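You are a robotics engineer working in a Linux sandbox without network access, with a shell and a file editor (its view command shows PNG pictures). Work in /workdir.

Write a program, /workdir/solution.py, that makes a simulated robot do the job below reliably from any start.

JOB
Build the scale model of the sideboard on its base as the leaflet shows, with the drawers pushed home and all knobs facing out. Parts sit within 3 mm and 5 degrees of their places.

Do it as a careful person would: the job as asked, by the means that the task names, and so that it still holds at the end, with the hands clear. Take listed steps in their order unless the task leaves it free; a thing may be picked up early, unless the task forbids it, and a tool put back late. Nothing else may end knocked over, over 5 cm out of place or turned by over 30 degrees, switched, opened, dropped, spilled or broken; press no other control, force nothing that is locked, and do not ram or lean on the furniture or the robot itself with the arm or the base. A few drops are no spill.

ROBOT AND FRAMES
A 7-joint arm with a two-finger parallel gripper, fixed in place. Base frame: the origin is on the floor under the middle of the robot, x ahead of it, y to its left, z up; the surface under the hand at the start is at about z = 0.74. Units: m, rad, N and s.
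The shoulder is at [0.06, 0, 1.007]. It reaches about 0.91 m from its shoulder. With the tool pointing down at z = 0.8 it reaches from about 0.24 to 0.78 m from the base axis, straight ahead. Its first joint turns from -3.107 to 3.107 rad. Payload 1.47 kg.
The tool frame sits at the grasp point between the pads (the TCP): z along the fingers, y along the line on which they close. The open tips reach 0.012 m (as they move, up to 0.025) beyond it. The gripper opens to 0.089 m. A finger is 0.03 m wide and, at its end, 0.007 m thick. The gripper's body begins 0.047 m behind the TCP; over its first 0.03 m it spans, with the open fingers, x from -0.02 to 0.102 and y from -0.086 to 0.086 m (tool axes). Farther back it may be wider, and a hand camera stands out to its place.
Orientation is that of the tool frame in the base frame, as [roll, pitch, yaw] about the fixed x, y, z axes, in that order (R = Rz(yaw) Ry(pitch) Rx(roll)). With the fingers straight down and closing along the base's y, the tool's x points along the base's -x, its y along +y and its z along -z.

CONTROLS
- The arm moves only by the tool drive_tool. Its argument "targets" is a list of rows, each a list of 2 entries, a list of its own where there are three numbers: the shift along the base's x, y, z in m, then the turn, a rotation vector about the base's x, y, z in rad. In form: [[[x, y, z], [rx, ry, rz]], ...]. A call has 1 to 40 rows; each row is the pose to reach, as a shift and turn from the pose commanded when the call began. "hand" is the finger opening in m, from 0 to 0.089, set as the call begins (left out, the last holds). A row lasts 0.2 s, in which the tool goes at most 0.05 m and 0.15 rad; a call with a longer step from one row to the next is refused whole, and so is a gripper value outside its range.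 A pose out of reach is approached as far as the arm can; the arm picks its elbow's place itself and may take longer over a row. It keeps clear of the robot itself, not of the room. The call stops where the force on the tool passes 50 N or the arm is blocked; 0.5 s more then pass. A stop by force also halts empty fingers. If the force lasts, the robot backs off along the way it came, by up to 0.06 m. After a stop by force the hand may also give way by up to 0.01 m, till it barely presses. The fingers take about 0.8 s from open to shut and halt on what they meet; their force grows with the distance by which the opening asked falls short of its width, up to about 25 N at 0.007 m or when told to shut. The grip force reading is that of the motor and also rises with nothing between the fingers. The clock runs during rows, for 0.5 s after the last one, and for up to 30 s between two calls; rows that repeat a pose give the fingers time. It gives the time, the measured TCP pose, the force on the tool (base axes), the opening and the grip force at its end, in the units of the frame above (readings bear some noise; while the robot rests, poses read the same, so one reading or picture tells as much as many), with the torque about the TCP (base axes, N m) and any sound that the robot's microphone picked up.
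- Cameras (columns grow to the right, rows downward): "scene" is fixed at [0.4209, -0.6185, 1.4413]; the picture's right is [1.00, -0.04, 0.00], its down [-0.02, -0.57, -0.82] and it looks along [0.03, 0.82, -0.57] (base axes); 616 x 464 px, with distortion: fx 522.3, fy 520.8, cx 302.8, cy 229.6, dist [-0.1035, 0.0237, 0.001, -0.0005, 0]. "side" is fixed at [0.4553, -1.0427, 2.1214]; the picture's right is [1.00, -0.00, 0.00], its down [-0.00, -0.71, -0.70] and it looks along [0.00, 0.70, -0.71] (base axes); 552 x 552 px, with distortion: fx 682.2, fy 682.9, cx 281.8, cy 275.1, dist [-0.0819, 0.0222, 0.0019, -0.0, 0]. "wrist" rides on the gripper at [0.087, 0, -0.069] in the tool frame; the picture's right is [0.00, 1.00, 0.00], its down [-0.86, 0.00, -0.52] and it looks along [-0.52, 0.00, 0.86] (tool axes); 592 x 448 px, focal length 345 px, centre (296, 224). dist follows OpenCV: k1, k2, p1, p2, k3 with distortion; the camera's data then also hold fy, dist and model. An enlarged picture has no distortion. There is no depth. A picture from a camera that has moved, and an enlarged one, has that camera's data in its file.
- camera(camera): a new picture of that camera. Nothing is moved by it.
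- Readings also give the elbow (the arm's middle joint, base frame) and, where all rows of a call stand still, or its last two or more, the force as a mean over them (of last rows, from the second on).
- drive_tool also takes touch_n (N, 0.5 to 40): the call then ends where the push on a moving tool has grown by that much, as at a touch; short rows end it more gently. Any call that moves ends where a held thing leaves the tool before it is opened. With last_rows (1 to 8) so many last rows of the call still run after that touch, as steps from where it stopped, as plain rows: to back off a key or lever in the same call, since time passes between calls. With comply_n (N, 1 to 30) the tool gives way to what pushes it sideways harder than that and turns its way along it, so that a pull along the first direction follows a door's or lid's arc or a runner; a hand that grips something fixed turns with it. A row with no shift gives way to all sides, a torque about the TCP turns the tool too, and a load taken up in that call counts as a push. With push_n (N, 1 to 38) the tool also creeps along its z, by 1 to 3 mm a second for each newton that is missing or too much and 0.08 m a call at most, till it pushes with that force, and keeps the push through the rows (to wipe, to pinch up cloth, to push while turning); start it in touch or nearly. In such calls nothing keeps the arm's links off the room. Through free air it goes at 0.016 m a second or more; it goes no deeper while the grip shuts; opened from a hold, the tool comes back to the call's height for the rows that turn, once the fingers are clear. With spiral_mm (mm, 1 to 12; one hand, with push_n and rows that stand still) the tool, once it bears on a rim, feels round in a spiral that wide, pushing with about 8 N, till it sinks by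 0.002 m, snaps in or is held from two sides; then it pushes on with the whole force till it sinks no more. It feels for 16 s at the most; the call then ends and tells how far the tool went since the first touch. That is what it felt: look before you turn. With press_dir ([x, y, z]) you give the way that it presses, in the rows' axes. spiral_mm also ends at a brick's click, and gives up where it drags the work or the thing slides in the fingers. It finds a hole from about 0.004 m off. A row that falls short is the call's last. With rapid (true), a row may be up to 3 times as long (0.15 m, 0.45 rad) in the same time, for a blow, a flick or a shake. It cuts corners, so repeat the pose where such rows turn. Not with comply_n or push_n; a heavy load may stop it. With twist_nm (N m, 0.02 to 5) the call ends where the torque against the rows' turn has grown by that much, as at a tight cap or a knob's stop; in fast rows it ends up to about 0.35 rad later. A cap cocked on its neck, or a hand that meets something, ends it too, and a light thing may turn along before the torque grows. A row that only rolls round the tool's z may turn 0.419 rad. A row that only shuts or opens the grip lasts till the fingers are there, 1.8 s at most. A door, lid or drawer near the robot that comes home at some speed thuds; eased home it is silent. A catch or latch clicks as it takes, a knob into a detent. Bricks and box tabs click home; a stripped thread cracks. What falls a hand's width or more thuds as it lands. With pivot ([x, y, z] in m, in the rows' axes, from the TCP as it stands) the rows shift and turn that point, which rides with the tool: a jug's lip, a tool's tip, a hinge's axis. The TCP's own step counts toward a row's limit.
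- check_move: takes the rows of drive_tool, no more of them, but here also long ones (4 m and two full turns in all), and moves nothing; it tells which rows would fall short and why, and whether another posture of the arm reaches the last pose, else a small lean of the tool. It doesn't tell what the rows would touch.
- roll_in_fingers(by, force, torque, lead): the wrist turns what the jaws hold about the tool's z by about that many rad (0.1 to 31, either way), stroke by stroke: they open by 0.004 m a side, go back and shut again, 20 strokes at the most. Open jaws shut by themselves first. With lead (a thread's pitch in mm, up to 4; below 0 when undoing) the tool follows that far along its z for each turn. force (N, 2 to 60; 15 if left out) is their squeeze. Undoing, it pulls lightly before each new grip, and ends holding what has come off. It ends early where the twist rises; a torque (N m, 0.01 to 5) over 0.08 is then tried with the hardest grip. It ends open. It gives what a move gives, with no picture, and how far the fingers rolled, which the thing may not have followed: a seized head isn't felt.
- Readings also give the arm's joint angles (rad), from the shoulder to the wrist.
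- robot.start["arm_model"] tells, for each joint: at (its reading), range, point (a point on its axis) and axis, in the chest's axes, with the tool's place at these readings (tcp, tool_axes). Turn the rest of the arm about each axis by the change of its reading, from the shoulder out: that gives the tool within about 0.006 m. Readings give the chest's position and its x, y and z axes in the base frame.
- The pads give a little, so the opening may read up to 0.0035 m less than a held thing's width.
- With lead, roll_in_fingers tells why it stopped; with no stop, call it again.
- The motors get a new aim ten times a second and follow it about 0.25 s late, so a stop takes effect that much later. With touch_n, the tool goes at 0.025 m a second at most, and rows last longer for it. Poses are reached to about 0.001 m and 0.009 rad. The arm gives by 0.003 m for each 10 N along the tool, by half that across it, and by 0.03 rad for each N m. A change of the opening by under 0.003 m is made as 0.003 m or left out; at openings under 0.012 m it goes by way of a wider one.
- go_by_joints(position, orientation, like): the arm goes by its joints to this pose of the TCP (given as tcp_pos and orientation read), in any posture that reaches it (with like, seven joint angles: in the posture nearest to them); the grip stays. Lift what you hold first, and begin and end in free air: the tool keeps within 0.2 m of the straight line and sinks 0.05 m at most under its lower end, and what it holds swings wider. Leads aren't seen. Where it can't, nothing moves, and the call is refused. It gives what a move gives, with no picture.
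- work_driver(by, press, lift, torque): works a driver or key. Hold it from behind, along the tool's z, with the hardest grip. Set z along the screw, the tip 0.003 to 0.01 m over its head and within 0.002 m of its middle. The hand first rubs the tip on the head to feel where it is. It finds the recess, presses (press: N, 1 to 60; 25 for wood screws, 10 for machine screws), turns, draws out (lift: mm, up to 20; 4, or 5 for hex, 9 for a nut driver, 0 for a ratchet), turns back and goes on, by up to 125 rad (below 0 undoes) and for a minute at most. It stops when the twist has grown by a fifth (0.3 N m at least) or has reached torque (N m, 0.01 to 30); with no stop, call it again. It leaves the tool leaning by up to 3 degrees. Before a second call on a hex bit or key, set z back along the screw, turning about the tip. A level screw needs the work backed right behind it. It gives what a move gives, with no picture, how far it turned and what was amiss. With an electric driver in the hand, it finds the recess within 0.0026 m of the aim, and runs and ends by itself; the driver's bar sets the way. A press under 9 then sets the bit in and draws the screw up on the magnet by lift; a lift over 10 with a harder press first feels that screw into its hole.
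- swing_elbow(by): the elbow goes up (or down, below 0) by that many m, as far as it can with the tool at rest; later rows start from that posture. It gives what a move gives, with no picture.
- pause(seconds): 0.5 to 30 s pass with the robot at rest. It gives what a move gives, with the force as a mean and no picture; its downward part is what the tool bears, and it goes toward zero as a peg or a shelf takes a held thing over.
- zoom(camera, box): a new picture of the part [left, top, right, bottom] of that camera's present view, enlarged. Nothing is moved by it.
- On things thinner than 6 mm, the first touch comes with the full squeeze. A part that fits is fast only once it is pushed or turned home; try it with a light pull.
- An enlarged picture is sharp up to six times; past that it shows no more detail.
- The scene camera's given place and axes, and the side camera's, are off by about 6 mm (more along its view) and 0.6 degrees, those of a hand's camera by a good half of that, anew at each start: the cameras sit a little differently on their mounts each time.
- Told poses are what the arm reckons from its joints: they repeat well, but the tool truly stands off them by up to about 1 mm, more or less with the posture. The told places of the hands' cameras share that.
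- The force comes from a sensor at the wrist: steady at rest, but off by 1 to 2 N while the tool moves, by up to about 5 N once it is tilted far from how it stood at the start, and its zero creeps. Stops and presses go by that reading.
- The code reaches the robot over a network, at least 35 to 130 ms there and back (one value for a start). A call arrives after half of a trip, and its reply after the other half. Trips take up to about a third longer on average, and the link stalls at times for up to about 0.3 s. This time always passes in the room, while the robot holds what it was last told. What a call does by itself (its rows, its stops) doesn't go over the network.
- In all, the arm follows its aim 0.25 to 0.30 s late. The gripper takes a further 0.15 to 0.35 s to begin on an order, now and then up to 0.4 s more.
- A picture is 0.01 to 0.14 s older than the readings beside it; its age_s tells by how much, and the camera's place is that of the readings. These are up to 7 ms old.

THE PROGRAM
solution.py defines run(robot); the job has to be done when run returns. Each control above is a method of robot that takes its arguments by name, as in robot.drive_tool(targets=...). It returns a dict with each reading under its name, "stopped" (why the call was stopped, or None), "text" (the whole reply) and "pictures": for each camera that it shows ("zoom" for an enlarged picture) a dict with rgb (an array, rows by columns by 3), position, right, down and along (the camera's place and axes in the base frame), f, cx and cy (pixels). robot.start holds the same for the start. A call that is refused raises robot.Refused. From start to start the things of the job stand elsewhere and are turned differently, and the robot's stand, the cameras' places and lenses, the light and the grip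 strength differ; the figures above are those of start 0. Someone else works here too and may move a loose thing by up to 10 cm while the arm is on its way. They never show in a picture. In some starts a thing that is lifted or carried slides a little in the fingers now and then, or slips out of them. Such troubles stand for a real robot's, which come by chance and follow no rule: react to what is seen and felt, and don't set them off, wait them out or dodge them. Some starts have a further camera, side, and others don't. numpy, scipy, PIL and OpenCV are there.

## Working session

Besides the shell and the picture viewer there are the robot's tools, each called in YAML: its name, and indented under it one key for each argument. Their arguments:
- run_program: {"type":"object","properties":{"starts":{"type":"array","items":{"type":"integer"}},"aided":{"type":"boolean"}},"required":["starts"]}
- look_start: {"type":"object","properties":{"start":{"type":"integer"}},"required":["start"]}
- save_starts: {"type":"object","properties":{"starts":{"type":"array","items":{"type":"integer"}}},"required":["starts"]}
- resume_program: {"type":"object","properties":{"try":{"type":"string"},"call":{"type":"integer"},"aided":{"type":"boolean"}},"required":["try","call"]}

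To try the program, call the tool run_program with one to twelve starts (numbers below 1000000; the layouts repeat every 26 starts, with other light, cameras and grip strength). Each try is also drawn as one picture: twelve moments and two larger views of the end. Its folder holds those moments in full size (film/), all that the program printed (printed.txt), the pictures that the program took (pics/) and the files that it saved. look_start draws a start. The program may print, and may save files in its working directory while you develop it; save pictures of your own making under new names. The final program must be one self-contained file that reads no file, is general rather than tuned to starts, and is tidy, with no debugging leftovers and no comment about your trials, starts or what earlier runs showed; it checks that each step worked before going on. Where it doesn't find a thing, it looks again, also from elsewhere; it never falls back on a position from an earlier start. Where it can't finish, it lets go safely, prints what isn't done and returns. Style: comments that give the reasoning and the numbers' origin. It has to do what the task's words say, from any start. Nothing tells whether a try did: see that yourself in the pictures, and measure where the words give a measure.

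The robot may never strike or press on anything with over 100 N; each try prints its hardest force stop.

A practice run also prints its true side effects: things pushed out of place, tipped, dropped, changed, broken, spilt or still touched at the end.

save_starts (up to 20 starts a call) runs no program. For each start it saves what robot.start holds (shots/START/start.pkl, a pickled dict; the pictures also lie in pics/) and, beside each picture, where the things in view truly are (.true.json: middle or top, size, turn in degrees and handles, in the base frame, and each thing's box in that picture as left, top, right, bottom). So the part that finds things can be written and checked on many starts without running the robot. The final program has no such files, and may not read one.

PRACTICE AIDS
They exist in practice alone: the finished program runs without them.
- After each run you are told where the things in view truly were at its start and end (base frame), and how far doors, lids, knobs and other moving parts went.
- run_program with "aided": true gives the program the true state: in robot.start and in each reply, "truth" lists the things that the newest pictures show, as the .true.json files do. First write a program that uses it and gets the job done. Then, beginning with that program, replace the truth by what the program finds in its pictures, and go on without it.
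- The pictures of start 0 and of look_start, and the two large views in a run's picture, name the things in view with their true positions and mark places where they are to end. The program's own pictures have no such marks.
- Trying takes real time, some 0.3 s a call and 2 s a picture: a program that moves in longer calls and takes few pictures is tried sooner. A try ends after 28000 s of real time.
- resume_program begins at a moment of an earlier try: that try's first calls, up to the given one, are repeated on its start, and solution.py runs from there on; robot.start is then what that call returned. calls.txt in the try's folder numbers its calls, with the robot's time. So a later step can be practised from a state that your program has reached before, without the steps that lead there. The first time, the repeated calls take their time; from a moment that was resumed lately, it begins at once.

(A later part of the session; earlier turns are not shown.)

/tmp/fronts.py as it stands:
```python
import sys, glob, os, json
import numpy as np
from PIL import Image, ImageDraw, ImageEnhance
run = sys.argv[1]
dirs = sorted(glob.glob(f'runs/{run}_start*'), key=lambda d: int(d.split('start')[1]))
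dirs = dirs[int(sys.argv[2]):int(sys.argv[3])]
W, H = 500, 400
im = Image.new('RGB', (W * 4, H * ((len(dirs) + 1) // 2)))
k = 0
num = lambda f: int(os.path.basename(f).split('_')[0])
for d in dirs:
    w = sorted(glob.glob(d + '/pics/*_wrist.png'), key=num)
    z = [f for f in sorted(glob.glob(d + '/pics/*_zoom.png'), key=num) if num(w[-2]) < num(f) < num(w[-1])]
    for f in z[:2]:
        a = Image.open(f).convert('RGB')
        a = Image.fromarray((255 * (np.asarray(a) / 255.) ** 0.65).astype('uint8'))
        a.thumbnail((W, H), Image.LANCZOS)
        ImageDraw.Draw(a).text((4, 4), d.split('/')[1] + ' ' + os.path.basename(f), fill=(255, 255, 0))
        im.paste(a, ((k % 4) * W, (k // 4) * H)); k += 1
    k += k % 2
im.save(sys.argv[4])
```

run_program:
  starts: [3000,3002,3004,3006,3008,3010,3012,3014,3016,3018,3020,3022]

```text
start 3000: the program ran to its end; ended at 1139 s after 745 calls; force stops 0; side effects: none; picture: runs/065_start3000/film.png
truly, at the start (base frame, m): model end middle [0.043, 0.585, 0.8], turned -61.0 degrees; model divider middle [0.021, 0.625, 0.8], turned -61.0 degrees; model divider middle [0.065, 0.545, 0.8], turned -61.0 degrees; model divider middle [0.11, 0.464, 0.8], turned -61.0 degrees; model end middle [0.088, 0.504, 0.8], turned 119.0 degrees; wide model shelf middle [0.118, 0.705, 0.761], turned -41.0 degrees; wide model backboard middle [0.613, 0.155, 0.793], turned -56.0 degrees; narrow model shelf middle [0.2, 0.633, 0.761], turned -41.0 degrees; narrow model backboard middle [0.55, 0.112, 0.793], turned -56.0 degrees; narrow model shelf middle [0.263, 0.705, 0.761], turned -41.0 degrees; narrow model backboard middle [0.582, 0.133, 0.793], turned -56.0 degrees; wide model shelf middle [0.181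, 0.777, 0.761], turned -41.0 degrees; wide model backboard middle [0.644, 0.176, 0.793], turned -56.0 degrees; model drawer middle [0.698, -0.002, 0.76], turned 132.0 degrees; model drawer middle [0.79, 0.084, 0.76], turned 44.0 degrees; model drawer middle [0.801, 0.342, 0.76], turned -92.0 degrees
truly, at the end (base frame, m): model end middle [0.292, 0.536, 0.817], turned -45.0 degrees; model divider middle [0.363, 0.465, 0.817], turned 135.0 degrees; model divider middle [0.414, 0.414, 0.817], turned -45.0 degrees; model divider middle [0.465, 0.363, 0.817], turned -45.0 degrees; model end middle [0.536, 0.292, 0.817], turned 135.0 degrees; wide model shelf middle [0.327, 0.501, 0.817], turned -45.0 degrees; wide model backboard middle [0.526, 0.352, 0.817], turned 135.0 degrees; narrow model shelf middle [0.389, 0.44, 0.817], turned -45.0 degrees; narrow model backboard middle [0.464, 0.413, 0.817], turned 135.0 degrees; narrow model shelf middle [0.44, 0.389, 0.817], turned -45.0 degrees; narrow model backboard middle [0.413, 0.465, 0.817], turned 135.0 degrees; wide model shelf middle [0.501, 0.327, 0.817], turned -45.0 degrees; wide model backboard middle [0.352, 0.526, 0.817], turned 135.0 degrees; model drawer middle [0.383, 0.433, 0.792], turned -45.0 degrees; model drawer middle [0.433, 0.383, 0.792], turned -45.0 degrees; model drawer middle [0.383, 0.434, 0.84], turned -45.0 degrees
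Trying again: the part slipped out of the fingers.
The sideboard is built.

start 3002: the program ran to its end; ended at 930 s after 619 calls; force stops 0; side effects: none; picture: runs/065_start3002/film.png
truly, at the start (base frame, m): model end middle [0.122, 0.581, 0.8], turned -50.0 degrees; model divider middle [0.093, 0.616, 0.8], turned -50.0 degrees; model divider middle [0.152, 0.545, 0.8], turned -50.0 degrees; model divider middle [0.211, 0.475, 0.8], turned -50.0 degrees; model end middle [0.182, 0.51, 0.8], turned 130.0 degrees; wide model shelf middle [0.231, 0.617, 0.761], turned -45.0 degrees; wide model backboard middle [0.738, 0.161, 0.793], turned -33.0 degrees; narrow model shelf middle [0.308, 0.54, 0.761], turned -45.0 degrees; narrow model backboard middle [0.696, 0.098, 0.793], turned -33.0 degrees; narrow model shelf middle [0.376, 0.607, 0.761], turned -45.0 degrees; narrow model backboard middle [0.717, 0.13, 0.793], turned -33.0 degrees; wide model shelf middle [0.299, 0.684, 0.761], turned -45.0 degrees; wide model backboard middle [0.759, 0.193, 0.793], turned -33.0 degrees; model drawer middle [0.749, -0.089, 0.76], turned -56.0 degrees; model drawer middle [0.849, 0.022, 0.76], turned -153.0 degrees; model drawer middle [0.911, 0.199, 0.76], turned 22.0 degrees
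truly, at the end (base frame, m): model end middle [0.399, 0.5, 0.817], turned -45.0 degrees; model divider middle [0.469, 0.43, 0.817], turned -45.0 degrees; model divider middle [0.52, 0.379, 0.817], turned -45.0 degrees; model divider middle [0.571, 0.328, 0.817], turned -45.0 degrees; model end middle [0.642, 0.257, 0.817], turned 135.0 degrees; wide model shelf middle [0.433, 0.466, 0.817], turned -45.0 degrees; wide model backboard middle [0.458, 0.491, 0.817], turned -45.0 degrees; narrow model shelf middle [0.495, 0.404, 0.817], turned -45.0 degrees; narrow model backboard middle [0.519, 0.429, 0.817], turned -45.0 degrees; narrow model shelf middle [0.546, 0.353, 0.817], turned -45.0 degrees; narrow model backboard middle [0.57, 0.378, 0.817], turned -45.0 degrees; wide model shelf middle [0.607, 0.292, 0.817], turned -45.0 degrees; wide model backboard middle [0.632, 0.317, 0.817], turned -45.0 degrees; model drawer middle [0.489, 0.398, 0.792], turned -45.0 degrees; model drawer middle [0.54, 0.347, 0.792], turned -45.0 degrees; model drawer middle [0.489, 0.398, 0.84], turned -45.0 degrees
The sideboard is built.

start 3004: the program ran to its end; ended at 958 s after 627 calls; force stops 0; side effects: none; picture: runs/065_start3004/film.png
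truly, at the start (base frame, m): model end middle [0.094, 0.476, 0.8], turned -36.0 degrees; model divider middle [0.057, 0.503, 0.8], turned -36.0 degrees; model divider middle [0.131, 0.449, 0.8], turned -36.0 degrees; model divider middle [0.206, 0.395, 0.8], turned -36.0 degrees; model end middle [0.169, 0.421, 0.8], turned 144.0 degrees; wide model shelf middle [0.162, 0.613, 0.761], turned -48.0 degrees; wide model backboard middle [0.613, 0.09, 0.793], turned -37.0 degrees; narrow model shelf middle [0.235, 0.532, 0.761], turned -48.0 degrees; narrow model backboard middle [0.567, 0.029, 0.793], turned -37.0 degrees; narrow model shelf middle [0.306, 0.596, 0.761], turned -48.0 degrees; narrow model backboard middle [0.59, 0.059, 0.793], turned -37.0 degrees; wide model shelf middle [0.233, 0.677, 0.761], turned -48.0 degrees; wide model backboard middle [0.636, 0.12, 0.793], turned -37.0 degrees; model drawer middle [0.723, -0.145, 0.76], turned -176.0 degrees; model drawer middle [0.752, -0.016, 0.76], turned -37.0 degrees; model drawer middle [0.754, 0.142, 0.76], turned 120.0 degrees
truly, at the end (base frame, m): model end middle [0.327, 0.429, 0.817], turned -45.0 degrees; model divider middle [0.5, 0.257, 0.817], turned -45.0 degrees; model divider middle [0.449, 0.308, 0.817], turned -45.0 degrees; model divider middle [0.398, 0.359, 0.817], turned -45.0 degrees; model end middle [0.57, 0.186, 0.817], turned 135.0 degrees; wide model shelf middle [0.362, 0.395, 0.817], turned -45.0 degrees; wide model backboard middle [0.386, 0.419, 0.817], turned -45.0 degrees; narrow model shelf middle [0.424, 0.333, 0.817], turned -45.0 degrees; narrow model backboard middle [0.449, 0.358, 0.817], turned -45.0 degrees; narrow model shelf middle [0.474, 0.282, 0.817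], turned -45.0 degrees; narrow model backboard middle [0.499, 0.307, 0.817], turned -45.0 degrees; wide model shelf middle [0.536, 0.22, 0.817], turned -45.0 degrees; wide model backboard middle [0.561, 0.245, 0.817], turned -45.0 degrees; model drawer middle [0.468, 0.277, 0.792], turned -45.0 degrees; model drawer middle [0.417, 0.328, 0.792], turned -45.0 degrees; model drawer middle [0.418, 0.328, 0.84], turned -45.0 degrees
The sideboard is built.

start 3006: the program ran to its end; ended at 1140 s after 692 calls; force stops 0; side effects: none; picture: runs/065_start3006/film.png
truly, at the start (base frame, m): model end middle [0.334, 0.222, 0.8], turned -92.0 degrees; model divider middle [0.335, 0.268, 0.8], turned -92.0 degrees; model divider middle [0.332, 0.176, 0.8], turned -92.0 degrees; model divider middle [0.329, 0.084, 0.8], turned -92.0 degrees; model end middle [0.331, 0.129, 0.8], turned 88.0 degrees; wide model shelf middle [0.441, 0.277, 0.761], turned -84.0 degrees; wide model backboard middle [0.448, -0.451, 0.793], turned -76.0 degrees; narrow model shelf middle [0.453, 0.169, 0.761], turned -84.0 degrees; narrow model backboard middle [0.374, -0.47, 0.793], turned -76.0 degrees; narrow model shelf middle [0.548, 0.179, 0.761], turned -84.0 degrees; narrow model backboard middle [0.411, -0.461, 0.793], turned -76.0 degrees; wide model shelf middle [0.537, 0.288, 0.761], turned -84.0 degrees; wide model backboard middle [0.485, -0.442, 0.793], turned -76.0 degrees; model drawer middle [0.452, -0.693, 0.76], turned -38.0 degrees; model drawer middle [0.668, -0.543, 0.76], turned 175.0 degrees; model drawer middle [0.646, -0.429, 0.76], turned -27.0 degrees
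truly, at the end (base frame, m): model end middle [0.486, 0.022, 0.817], turned -90.0 degrees; model divider middle [0.486, -0.078, 0.817], turned -90.0 degrees; model divider middle [0.486, -0.15, 0.817], turned -90.0 degrees; model divider middle [0.486, -0.222, 0.817], turned -90.0 degrees; model end middle [0.486, -0.322, 0.817], turned 90.0 degrees; wide model shelf middle [0.486, -0.026, 0.817], turned -90.0 degrees; wide model backboard middle [0.521, -0.027, 0.817], turned -90.0 degrees; narrow model shelf middle [0.486, -0.114, 0.817], turned -90.0 degrees; narrow model backboard middle [0.521, -0.114, 0.817], turned -90.0 degrees; narrow model shelf middle [0.486, -0.186, 0.817], turned -90.0 degrees; narrow model backboard middle [0.521, -0.186, 0.817], turned -90.0 degrees; wide model shelf middle [0.486, -0.273, 0.817], turned -90.0 degrees; wide model backboard middle [0.521, -0.273, 0.817], turned -90.0 degrees; model drawer middle [0.477, -0.186, 0.792], turned -90.0 degrees; model drawer middle [0.477, -0.114, 0.84], turned -90.0 degrees; model drawer middle [0.478, -0.114, 0.792], turned -90.0 degrees
Trying again: the fingers did not close on the drawer.
Trying again: the part slipped out of the fingers.
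The sideboard is built.

start 3008: the program ran to its end; ended at 1025 s after 667 calls; force stops 0; side effects: none; picture: runs/065_start3008/film.png
truly, at the start (base frame, m): model end middle [0.049, 0.543, 0.8], turned -51.0 degrees; model divider middle [0.021, 0.579, 0.8], turned -51.0 degrees; model divider middle [0.078, 0.507, 0.8], turned -51.0 degrees; model divider middle [0.136, 0.436, 0.8], turned -51.0 degrees; model end middle [0.108, 0.471, 0.8], turned 129.0 degrees; wide model shelf middle [0.151, 0.604, 0.761], turned -47.0 degrees; wide model backboard middle [0.579, 0.113, 0.793], turned -34.0 degrees; narrow model shelf middle [0.226, 0.525, 0.761], turned -47.0 degrees; narrow model backboard middle [0.536, 0.05, 0.793], turned -34.0 degrees; narrow model shelf middle [0.296, 0.591, 0.761], turned -47.0 degrees; narrow model backboard middle [0.558, 0.081, 0.793], turned -34.0 degrees; wide model shelf middle [0.221, 0.67, 0.761], turned -47.0 degrees; wide model backboard middle [0.601, 0.144, 0.793], turned -34.0 degrees; model drawer middle [0.653, -0.116, 0.76], turned 177.0 degrees; model drawer middle [0.783, 0.153, 0.76], turned 15.0 degrees; model drawer middle [0.766, -0.034, 0.76], turned 71.0 degrees
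truly, at the end (base frame, m): model end middle [0.292, 0.465, 0.817], turned -45.0 degrees; model divider middle [0.363, 0.394, 0.817], turned -45.0 degrees; model divider middle [0.414, 0.343, 0.817], turned -45.0 degrees; model divider middle [0.465, 0.292, 0.817], turned -45.0 degrees; model end middle [0.536, 0.222, 0.817], turned 135.0 degrees; wide model shelf middle [0.327, 0.431, 0.817], turned -45.0 degrees; wide model backboard middle [0.352, 0.455, 0.817], turned -45.0 degrees; narrow model shelf middle [0.389, 0.369, 0.817], turned -45.0 degrees; narrow model backboard middle [0.414, 0.394, 0.817], turned -45.0 degrees; narrow model shelf middle [0.44, 0.318, 0.817], turned -45.0 degrees; narrow model backboard middle [0.465, 0.343, 0.817], turned -45.0 degrees; wide model backboard middle [0.526, 0.281, 0.817], turned -45.0 degrees; model drawer middle [0.383, 0.363, 0.792], turned -45.0 degrees; model drawer middle [0.434, 0.312, 0.792], turned -45.0 degrees; model drawer middle [0.383, 0.363, 0.84], turned -45.0 degrees; striped model door middle [0.3, 0.403, 0.817], turned -45.0 degrees
Trying again: the fingers did not close on the drawer.
The sideboard is built.

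start 3010: the program ran to its end; ended at 1032 s after 657 calls; force stops 0; side effects: none; picture: runs/065_start3010/film.png
truly, at the start (base frame, m): model end middle [0.116, 0.532, 0.8], turned -55.0 degrees; model divider middle [0.09, 0.57, 0.8], turned -55.0 degrees; model divider middle [0.142, 0.494, 0.8], turned -55.0 degrees; model divider middle [0.195, 0.418, 0.8], turned -55.0 degrees; model end middle [0.169, 0.456, 0.8], turned 125.0 degrees; wide model shelf middle [0.233, 0.701, 0.761], turned -74.0 degrees; wide model backboard middle [0.667, 0.126, 0.793], turned -47.0 degrees; narrow model shelf middle [0.264, 0.596, 0.761], turned -74.0 degrees; narrow model backboard middle [0.611, 0.074, 0.793], turned -47.0 degrees; narrow model shelf middle [0.356, 0.623, 0.761], turned -74.0 degrees; narrow model backboard middle [0.639, 0.1, 0.793], turned -47.0 degrees; wide model shelf middle [0.325, 0.728, 0.761], turned -74.0 degrees; wide model backboard middle [0.695, 0.152, 0.793], turned -47.0 degrees; model drawer middle [0.76, -0.022, 0.76], turned 65.0 degrees; model drawer middle [0.824, 0.241, 0.76], turned 84.0 degrees; model drawer middle [0.879, 0.111, 0.76], turned -64.0 degrees
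truly, at the end (base frame, m): model end middle [0.363, 0.465, 0.817], turned -45.0 degrees; model divider middle [0.434, 0.394, 0.817], turned -45.0 degrees; model divider middle [0.485, 0.343, 0.817], turned -45.0 degrees; model divider middle [0.535, 0.292, 0.817], turned -45.0 degrees; model end middle [0.606, 0.222, 0.817], turned 135.0 degrees; wide model shelf middle [0.398, 0.43, 0.817], turned -45.0 degrees; wide model backboard middle [0.596, 0.281, 0.817], turned 135.0 degrees; narrow model shelf middle [0.46, 0.369, 0.817], turned -45.0 degrees; narrow model backboard middle [0.535, 0.343, 0.817], turned 135.0 degrees; narrow model shelf middle [0.51, 0.318, 0.817], turned -45.0 degrees; narrow model backboard middle [0.484, 0.394, 0.817], turned 135.0 degrees; wide model shelf middle [0.572, 0.256, 0.817], turned -45.0 degrees; wide model backboard middle [0.422, 0.455, 0.817], turned 135.0 degrees; model drawer middle [0.454, 0.363, 0.792], turned -45.0 degrees; model drawer middle [0.504, 0.312, 0.792], turned -45.0 degrees; model drawer middle [0.454, 0.363, 0.84], turned -45.0 degrees
The sideboard is built.

start 3012: the program ran to its end; ended at 1172 s after 718 calls; force stops 0; side effects: none; picture: runs/065_start3012/film.png
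truly, at the start (base frame, m): model end middle [0.045, 0.591, 0.8], turned -35.0 degrees; model divider middle [0.008, 0.616, 0.8], turned -35.0 degrees; model divider middle [0.084, 0.564, 0.8], turned -35.0 degrees; model divider middle [0.159, 0.512, 0.8], turned -35.0 degrees; model end middle [0.122, 0.538, 0.8], turned 145.0 degrees; wide model shelf middle [0.18, 0.693, 0.761], turned -45.0 degrees; wide model backboard middle [0.615, 0.145, 0.793], turned -28.0 degrees; narrow model shelf middle [0.256, 0.615, 0.761], turned -45.0 degrees; narrow model backboard middle [0.579, 0.078, 0.793], turned -28.0 degrees; narrow model shelf middle [0.325, 0.683, 0.761], turned -45.0 degrees; narrow model backboard middle [0.597, 0.111, 0.793], turned -28.0 degrees; wide model shelf middle [0.248, 0.76, 0.761], turned -45.0 degrees; wide model backboard middle [0.633, 0.178, 0.793], turned -28.0 degrees; model drawer middle [0.685, -0.138, 0.76], turned 52.0 degrees; model drawer middle [0.718, -0.021, 0.76], turned -48.0 degrees; model drawer middle [0.851, 0.127, 0.76], turned -126.0 degrees
truly, at the end (base frame, m): model end middle [0.328, 0.5, 0.817], turned -45.0 degrees; model divider middle [0.5, 0.328, 0.817], turned -45.0 degrees; model divider middle [0.449, 0.379, 0.817], turned -45.0 degrees; model divider middle [0.399, 0.43, 0.817], turned -45.0 degrees; model end middle [0.571, 0.257, 0.817], turned 135.0 degrees; wide model shelf middle [0.363, 0.466, 0.817], turned -45.0 degrees; wide model backboard middle [0.387, 0.49, 0.817], turned -45.0 degrees; narrow model shelf middle [0.424, 0.404, 0.817], turned -45.0 degrees; narrow model backboard middle [0.449, 0.429, 0.817], turned -45.0 degrees; narrow model shelf middle [0.475, 0.353, 0.817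], turned -45.0 degrees; narrow model backboard middle [0.499, 0.378, 0.817], turned -45.0 degrees; wide model shelf middle [0.536, 0.292, 0.817], turned -45.0 degrees; wide model backboard middle [0.561, 0.316, 0.817], turned -45.0 degrees; model drawer middle [0.418, 0.398, 0.792], turned -45.0 degrees; model drawer middle [0.469, 0.347, 0.792], turned -45.0 degrees; model drawer middle [0.418, 0.398, 0.84], turned -45.0 degrees
Trying again: the part slipped out of the fingers.
The sideboard is built.

start 3014: the program ran to its end; ended at 1139 s after 696 calls; force stops 0; side effects: none; picture: runs/065_start3014/film.png
truly, at the start (base frame, m): model end middle [0.408, 0.542, 0.8], turned -95.0 degrees; model divider middle [0.412, 0.587, 0.8], turned -95.0 degrees; model divider middle [0.404, 0.496, 0.8], turned -95.0 degrees; model divider middle [0.395, 0.404, 0.8], turned -95.0 degrees; model end middle [0.4, 0.449, 0.8], turned 85.0 degrees; wide model shelf middle [0.568, 0.566, 0.761], turned -90.0 degrees; wide model backboard middle [0.654, -0.141, 0.793], turned -88.0 degrees; narrow model shelf middle [0.567, 0.457, 0.761], turned -90.0 degrees; narrow model backboard middle [0.578, -0.144, 0.793], turned -88.0 degrees; narrow model shelf middle [0.663, 0.456, 0.761], turned -90.0 degrees; narrow model backboard middle [0.616, -0.142, 0.793], turned -88.0 degrees; wide model shelf middle [0.664, 0.565, 0.761], turned -90.0 degrees; wide model backboard middle [0.692, -0.139, 0.793], turned -88.0 degrees; model drawer middle [0.358, -0.255, 0.76], turned -64.0 degrees; model drawer middle [0.48, -0.294, 0.76], turned 99.0 degrees; model drawer middle [0.628, -0.321, 0.76], turned 57.0 degrees
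truly, at the end (base frame, m): model end middle [0.535, 0.322, 0.817], turned -90.0 degrees; model divider middle [0.535, 0.222, 0.817], turned -90.0 degrees; model divider middle [0.535, 0.15, 0.817], turned -90.0 degrees; model divider middle [0.536, 0.078, 0.817], turned -90.0 degrees; model end middle [0.536, -0.022, 0.817], turned 90.0 degrees; wide model shelf middle [0.536, 0.273, 0.817], turned 90.0 degrees; wide model backboard middle [0.57, 0.273, 0.817], turned -90.0 degrees; narrow model shelf middle [0.535, 0.186, 0.817], turned -90.0 degrees; narrow model backboard middle [0.571, 0.186, 0.817], turned -90.0 degrees; narrow model shelf middle [0.536, 0.114, 0.817], turned -90.0 degrees; narrow model backboard middle [0.571, 0.114, 0.817], turned -90.0 degrees; wide model shelf middle [0.536, 0.027, 0.817], turned -90.0 degrees; wide model backboard middle [0.57, 0.027, 0.817], turned -90.0 degrees; model drawer middle [0.527, 0.115, 0.792], turned -90.0 degrees; model drawer middle [0.527, 0.186, 0.84], turned -90.0 degrees; model drawer middle [0.527, 0.186, 0.792], turned -90.0 degrees
Trying again: the drawer is not where it was.
Trying again: the part slipped out of the fingers.
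The sideboard is built.

start 3016: the program ran to its end; ended at 1223 s after 601 calls; force stops 0; side effects: none; picture: runs/065_start3016/film.png
truly, at the start (base frame, m): model end middle [-0.001, 0.512, 0.8], turned -50.0 degrees; model divider middle [-0.03, 0.547, 0.8], turned -50.0 degrees; model divider middle [0.029, 0.476, 0.8], turned -50.0 degrees; model divider middle [0.089, 0.406, 0.8], turned -50.0 degrees; model end middle [0.059, 0.441, 0.8], turned 130.0 degrees; wide model shelf middle [0.105, 0.662, 0.761], turned -65.0 degrees; wide model backboard middle [0.622, 0.127, 0.793], turned -47.0 degrees; narrow model shelf middle [0.151, 0.563, 0.761], turned -65.0 degrees; narrow model backboard middle [0.566, 0.076, 0.793], turned -47.0 degrees; narrow model shelf middle [0.238, 0.603, 0.761], turned -65.0 degrees; narrow model backboard middle [0.594, 0.101, 0.793], turned -47.0 degrees; wide model shelf middle [0.192, 0.702, 0.761], turned -65.0 degrees; wide model backboard middle [0.65, 0.153, 0.793], turned -47.0 degrees; model drawer middle [0.705, -0.038, 0.76], turned -101.0 degrees; model drawer middle [0.824, 0.173, 0.76], turned 14.0 degrees; model drawer middle [0.609, 0.307, 0.76], turned 51.0 degrees
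truly, at the end (base frame, m): model end middle [0.292, 0.465, 0.817], turned -45.0 degrees; model divider middle [0.363, 0.394, 0.817], turned -45.0 degrees; model divider middle [0.414, 0.343, 0.817], turned -45.0 degrees; model divider middle [0.465, 0.292, 0.817], turned -45.0 degrees; model end middle [0.535, 0.221, 0.817], turned 135.0 degrees; wide model shelf middle [0.327, 0.43, 0.817], turned -45.0 degrees; wide model backboard middle [0.352, 0.455, 0.817], turned 135.0 degrees; narrow model shelf middle [0.388, 0.368, 0.817], turned -45.0 degrees; narrow model backboard middle [0.464, 0.342, 0.817], turned 135.0 degrees; narrow model shelf middle [0.439, 0.318, 0.817], turned -45.0 degrees; narrow model backboard middle [0.413, 0.393, 0.817], turned 135.0 degrees; wide model shelf middle [0.501, 0.256, 0.817], turned -45.0 degrees; wide model backboard middle [0.736, 0.147, 0.742], turned -50.0 degrees; model drawer middle [0.705, -0.038, 0.76], turned -101.0 degrees; model drawer middle [0.83, 0.174, 0.76], turned 21.0 degrees; model drawer middle [0.609, 0.307, 0.76], turned 51.0 degrees
Trying again: the part slipped out of the fingers.
Trying again: no wide backboard can be taken so that it goes in its place.
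Trying again: no wide backboard can be taken so that it goes in its place.
Leaving this place for now: no wide backboard can be taken so that it goes in its place.
Trying again: the part slipped out of the fingers.
Trying again: no wide backboard can be taken so that it goes in its place.
Trying again: no wide backboard can be taken so that it goes in its place.
Leaving this place for now: no wide backboard can be taken so that it goes in its place.
Trying again: no wide backboard can be taken so that it goes in its place.
Trying again: no wide backboard can be taken so that it goes in its place.
Leaving this place for now: no wide backboard can be taken so that it goes in its place.
Stopped: step 5 of the leaflet cannot be finished. Not in place: wide backboard, drawer, drawer, drawer, door, door, top plank, top plank.

start 3018: the program ran to its end; ended at 919 s after 602 calls; force stops 0; side effects: none; picture: runs/065_start3018/film.png
truly, at the start (base frame, m): model end middle [0.07, 0.483, 0.8], turned -36.0 degrees; model divider middle [0.034, 0.51, 0.8], turned -36.0 degrees; model divider middle [0.108, 0.456, 0.8], turned -36.0 degrees; model divider middle [0.182, 0.401, 0.8], turned -36.0 degrees; model end middle [0.145, 0.428, 0.8], turned 144.0 degrees; wide model shelf middle [0.21, 0.569, 0.761], turned -36.0 degrees; wide model backboard middle [0.655, 0.113, 0.793], turned -45.0 degrees; narrow model shelf middle [0.298, 0.505, 0.761], turned -36.0 degrees; narrow model backboard middle [0.602, 0.06, 0.793], turned -45.0 degrees; narrow model shelf middle [0.355, 0.582, 0.761], turned -36.0 degrees; narrow model backboard middle [0.628, 0.087, 0.793], turned -45.0 degrees; wide model shelf middle [0.267, 0.647, 0.761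], turned -36.0 degrees; wide model backboard middle [0.682, 0.14, 0.793], turned -45.0 degrees; model drawer middle [0.642, -0.103, 0.76], turned 52.0 degrees; model drawer middle [0.763, 0.189, 0.76], turned -164.0 degrees; model drawer middle [0.766, -0.031, 0.76], turned -100.0 degrees
truly, at the end (base frame, m): model end middle [0.328, 0.429, 0.817], turned -45.0 degrees; model divider middle [0.5, 0.257, 0.817], turned -45.0 degrees; model divider middle [0.449, 0.308, 0.817], turned -45.0 degrees; model divider middle [0.398, 0.359, 0.817], turned -45.0 degrees; model end middle [0.571, 0.186, 0.817], turned 135.0 degrees; wide model shelf middle [0.362, 0.395, 0.817], turned -45.0 degrees; wide model backboard middle [0.387, 0.42, 0.817], turned -45.0 degrees; narrow model shelf middle [0.475, 0.282, 0.817], turned 135.0 degrees; narrow model backboard middle [0.449, 0.358, 0.817], turned -45.0 degrees; narrow model shelf middle [0.424, 0.333, 0.817], turned -45.0 degrees; narrow model backboard middle [0.499, 0.308, 0.817], turned -45.0 degrees; wide model shelf middle [0.537, 0.221, 0.817], turned -45.0 degrees; wide model backboard middle [0.561, 0.246, 0.817], turned -45.0 degrees; model drawer middle [0.418, 0.327, 0.792], turned -45.0 degrees; model drawer middle [0.418, 0.327, 0.84], turned -45.0 degrees; model drawer middle [0.469, 0.277, 0.792], turned -45.0 degrees
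The sideboard is built.

start 3020: the program ran to its end; ended at 1340 s after 786 calls; force stops 0; side effects: none; picture: runs/065_start3020/film.png
truly, at the start (base frame, m): model end middle [0.127, 0.43, 0.8], turned -40.0 degrees; model divider middle [0.092, 0.459, 0.8], turned -40.0 degrees; model divider middle [0.163, 0.4, 0.8], turned -40.0 degrees; model divider middle [0.233, 0.341, 0.8], turned -40.0 degrees; model end middle [0.198, 0.37, 0.8], turned 140.0 degrees; wide model shelf middle [0.263, 0.561, 0.761], turned -38.0 degrees; wide model backboard middle [0.723, 0.036, 0.793], turned -42.0 degrees; narrow model shelf middle [0.349, 0.494, 0.761], turned -38.0 degrees; narrow model backboard middle [0.672, -0.021, 0.793], turned -42.0 degrees; narrow model shelf middle [0.408, 0.57, 0.761], turned -38.0 degrees; narrow model backboard middle [0.698, 0.007, 0.793], turned -42.0 degrees; wide model shelf middle [0.323, 0.637, 0.761], turned -38.0 degrees; wide model backboard middle [0.748, 0.064, 0.793], turned -42.0 degrees; model drawer middle [0.845, -0.051, 0.76], turned 55.0 degrees; model drawer middle [0.713, -0.213, 0.76], turned -38.0 degrees; model drawer middle [0.755, 0.207, 0.76], turned 167.0 degrees
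truly, at the end (base frame, m): model end middle [0.399, 0.359, 0.817], turned -45.0 degrees; model divider middle [0.571, 0.186, 0.817], turned 135.0 degrees; model divider middle [0.52, 0.237, 0.817], turned -45.0 degrees; model divider middle [0.469, 0.288, 0.817], turned -45.0 degrees; model end middle [0.642, 0.115, 0.817], turned 135.0 degrees; wide model shelf middle [0.433, 0.324, 0.817], turned -45.0 degrees; wide model backboard middle [0.458, 0.349, 0.817], turned -45.0 degrees; narrow model shelf middle [0.495, 0.263, 0.817], turned -45.0 degrees; narrow model backboard middle [0.52, 0.288, 0.817], turned -45.0 degrees; narrow model shelf middle [0.546, 0.212, 0.817], turned -45.0 degrees; narrow model backboard middle [0.57, 0.237, 0.817], turned -45.0 degrees; wide model shelf middle [0.607, 0.15, 0.817], turned -45.0 degrees; wide model backboard middle [0.632, 0.175, 0.817], turned -45.0 degrees; model drawer middle [0.489, 0.257, 0.84], turned -45.0 degrees; model drawer middle [0.489, 0.257, 0.792], turned -45.0 degrees; model drawer middle [0.54, 0.206, 0.792], turned -45.0 degrees
Trying again: the part slipped out of the fingers.
Trying again: the divider did not come along.
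Trying again: the part slipped out of the fingers.
Trying again: the part slipped out of the fingers.
The sideboard is built.

start 3022: the program ran to its end; ended at 984 s after 644 calls; force stops 0; side effects: none; picture: runs/065_start3022/film.png
truly, at the start (base frame, m): model end middle [0.023, 0.517, 0.8], turned -38.0 degrees; model divider middle [-0.013, 0.545, 0.8], turned -38.0 degrees; model divider middle [0.059, 0.488, 0.8], turned -38.0 degrees; model divider middle [0.131, 0.431, 0.8], turned -38.0 degrees; model end middle [0.096, 0.46, 0.8], turned 142.0 degrees; wide model shelf middle [0.145, 0.632, 0.761], turned -50.0 degrees; wide model backboard middle [0.619, 0.16, 0.793], turned -49.0 degrees; narrow model shelf middle [0.216, 0.548, 0.761], turned -50.0 degrees; narrow model backboard middle [0.562, 0.109, 0.793], turned -49.0 degrees; narrow model shelf middle [0.289, 0.61, 0.761], turned -50.0 degrees; narrow model backboard middle [0.59, 0.134, 0.793], turned -49.0 degrees; wide model shelf middle [0.219, 0.694, 0.761], turned -50.0 degrees; wide model backboard middle [0.647, 0.185, 0.793], turned -49.0 degrees; model drawer middle [0.904, 0.144, 0.76], turned -4.0 degrees; model drawer middle [0.501, -0.045, 0.76], turned 61.0 degrees; model drawer middle [0.601, 0.334, 0.76], turned -132.0 degrees
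truly, at the end (base frame, m): model end middle [0.292, 0.465, 0.817], turned -45.0 degrees; model divider middle [0.465, 0.292, 0.817], turned -45.0 degrees; model divider middle [0.414, 0.343, 0.817], turned -45.0 degrees; model divider middle [0.363, 0.394, 0.817], turned -45.0 degrees; model end middle [0.536, 0.222, 0.817], turned 135.0 degrees; wide model shelf middle [0.327, 0.43, 0.817], turned -45.0 degrees; wide model backboard middle [0.526, 0.281, 0.817], turned 135.0 degrees; narrow model shelf middle [0.389, 0.369, 0.817], turned -45.0 degrees; narrow model backboard middle [0.464, 0.343, 0.817], turned 135.0 degrees; narrow model shelf middle [0.44, 0.318, 0.817], turned -45.0 degrees; narrow model backboard middle [0.413, 0.394, 0.817], turned 135.0 degrees; wide model shelf middle [0.501, 0.257, 0.817], turned -45.0 degrees; wide model backboard middle [0.351, 0.455, 0.817], turned 135.0 degrees; model drawer middle [0.382, 0.363, 0.84], turned -45.0 degrees; model drawer middle [0.434, 0.312, 0.792], turned -45.0 degrees; model drawer middle [0.383, 0.363, 0.792], turned -45.0 degrees
The sideboard is built.
```

```bash
cd /workdir; dev/py /tmp/fronts.py 065 0 12 v/e1.png; ls runs/065_start3016/film; ls runs/065_start3016/pics | tail -3
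```

```text
00_0s.png
01_25s.png
02_109s.png
03_155s.png
04_195s.png
05_252s.png
06_353s.png
07_442s.png
08_572s.png
09_747s.png
10_1053s.png
11_1223s.png
646_zoom.png
648_wrist.json
648_wrist.png
```

View /workdir/v/e1.png

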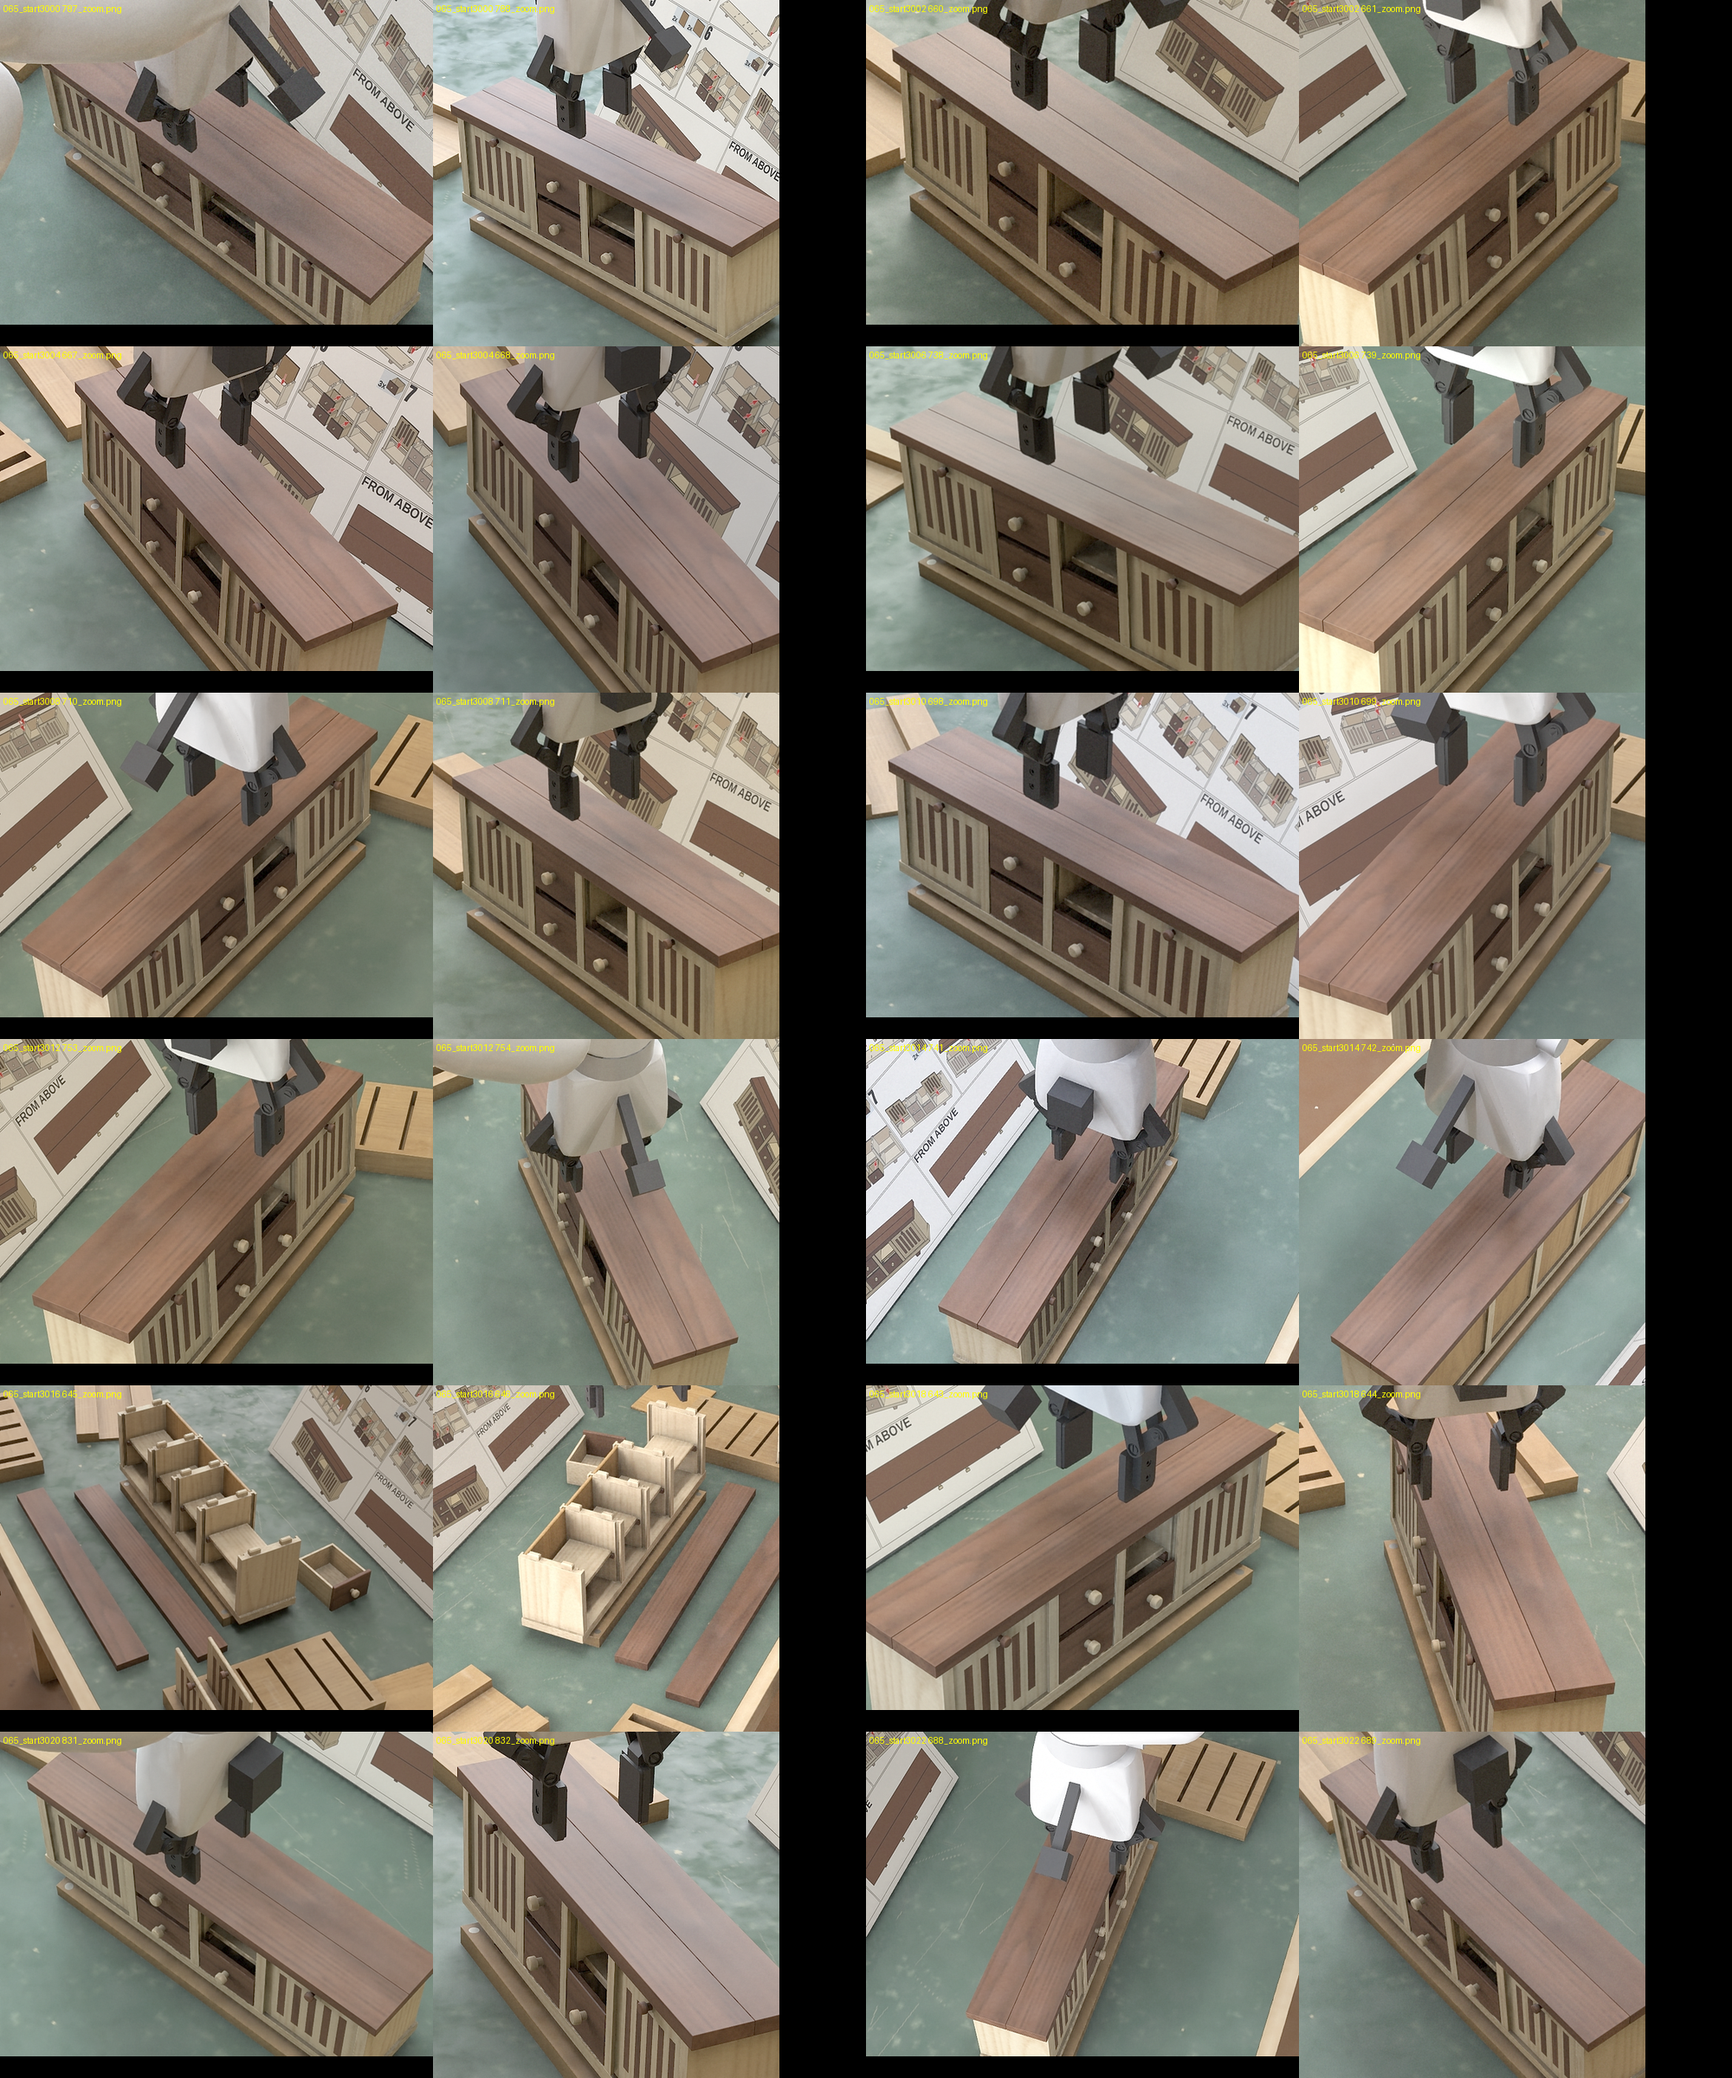

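View /workdir/runs/065_start3016/film.png

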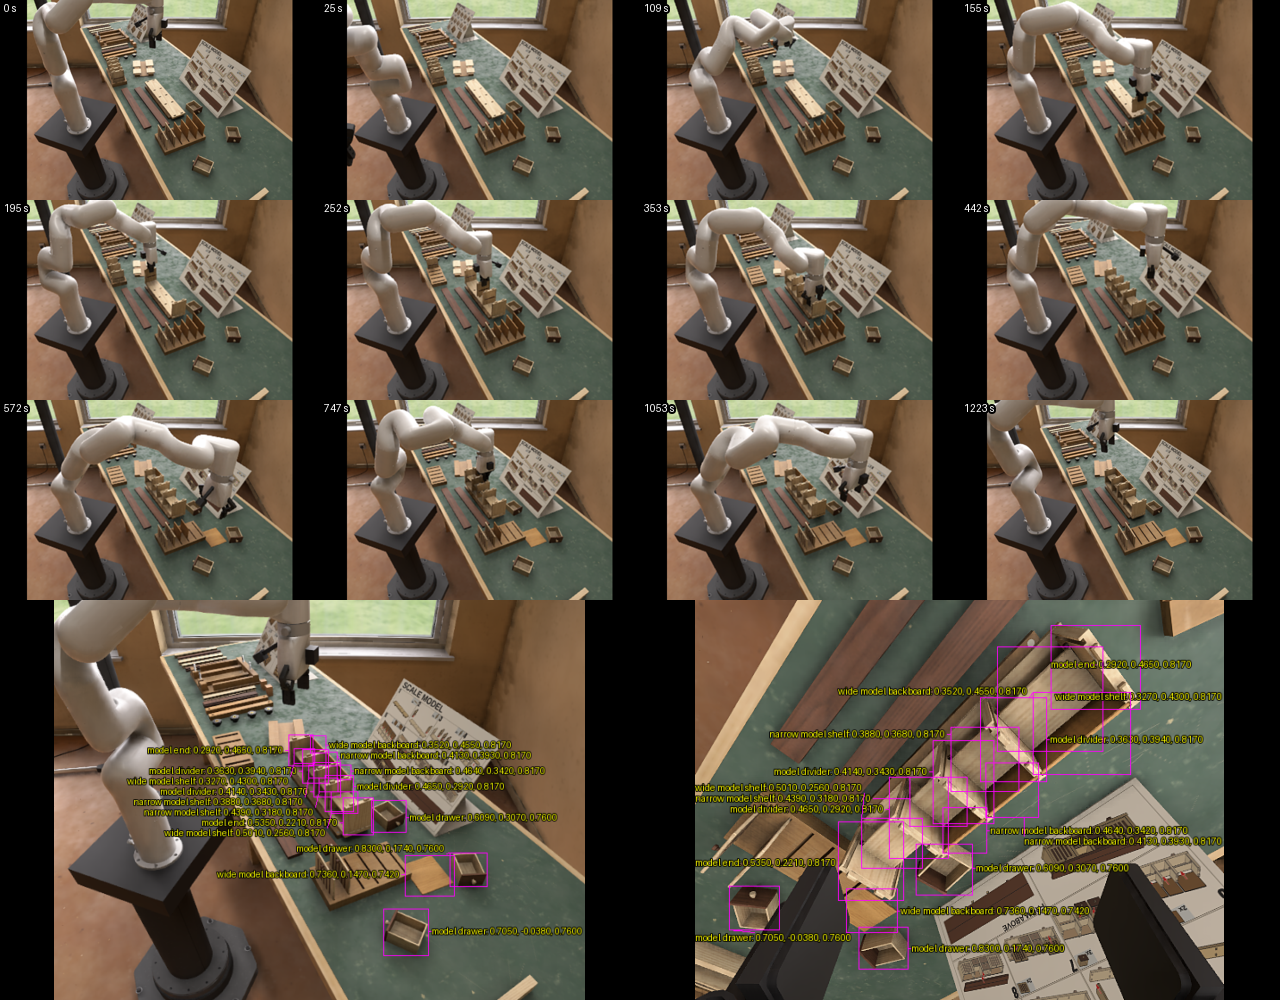

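```bash
cd /workdir && cmp solution.py /tmp/solution_v15_plain.py && echo same && wc solution.py && ls && grep -n -i -E "trial|start [0-9]|run [0-9]|DEV|hook|pickle|open\(" solution.py | head
```

```text
same
  2474  17098 137026 solution.py
build.sh
dev
log.txt
mont.py
pics
runs
shots
solution.py
src
start0
v
```

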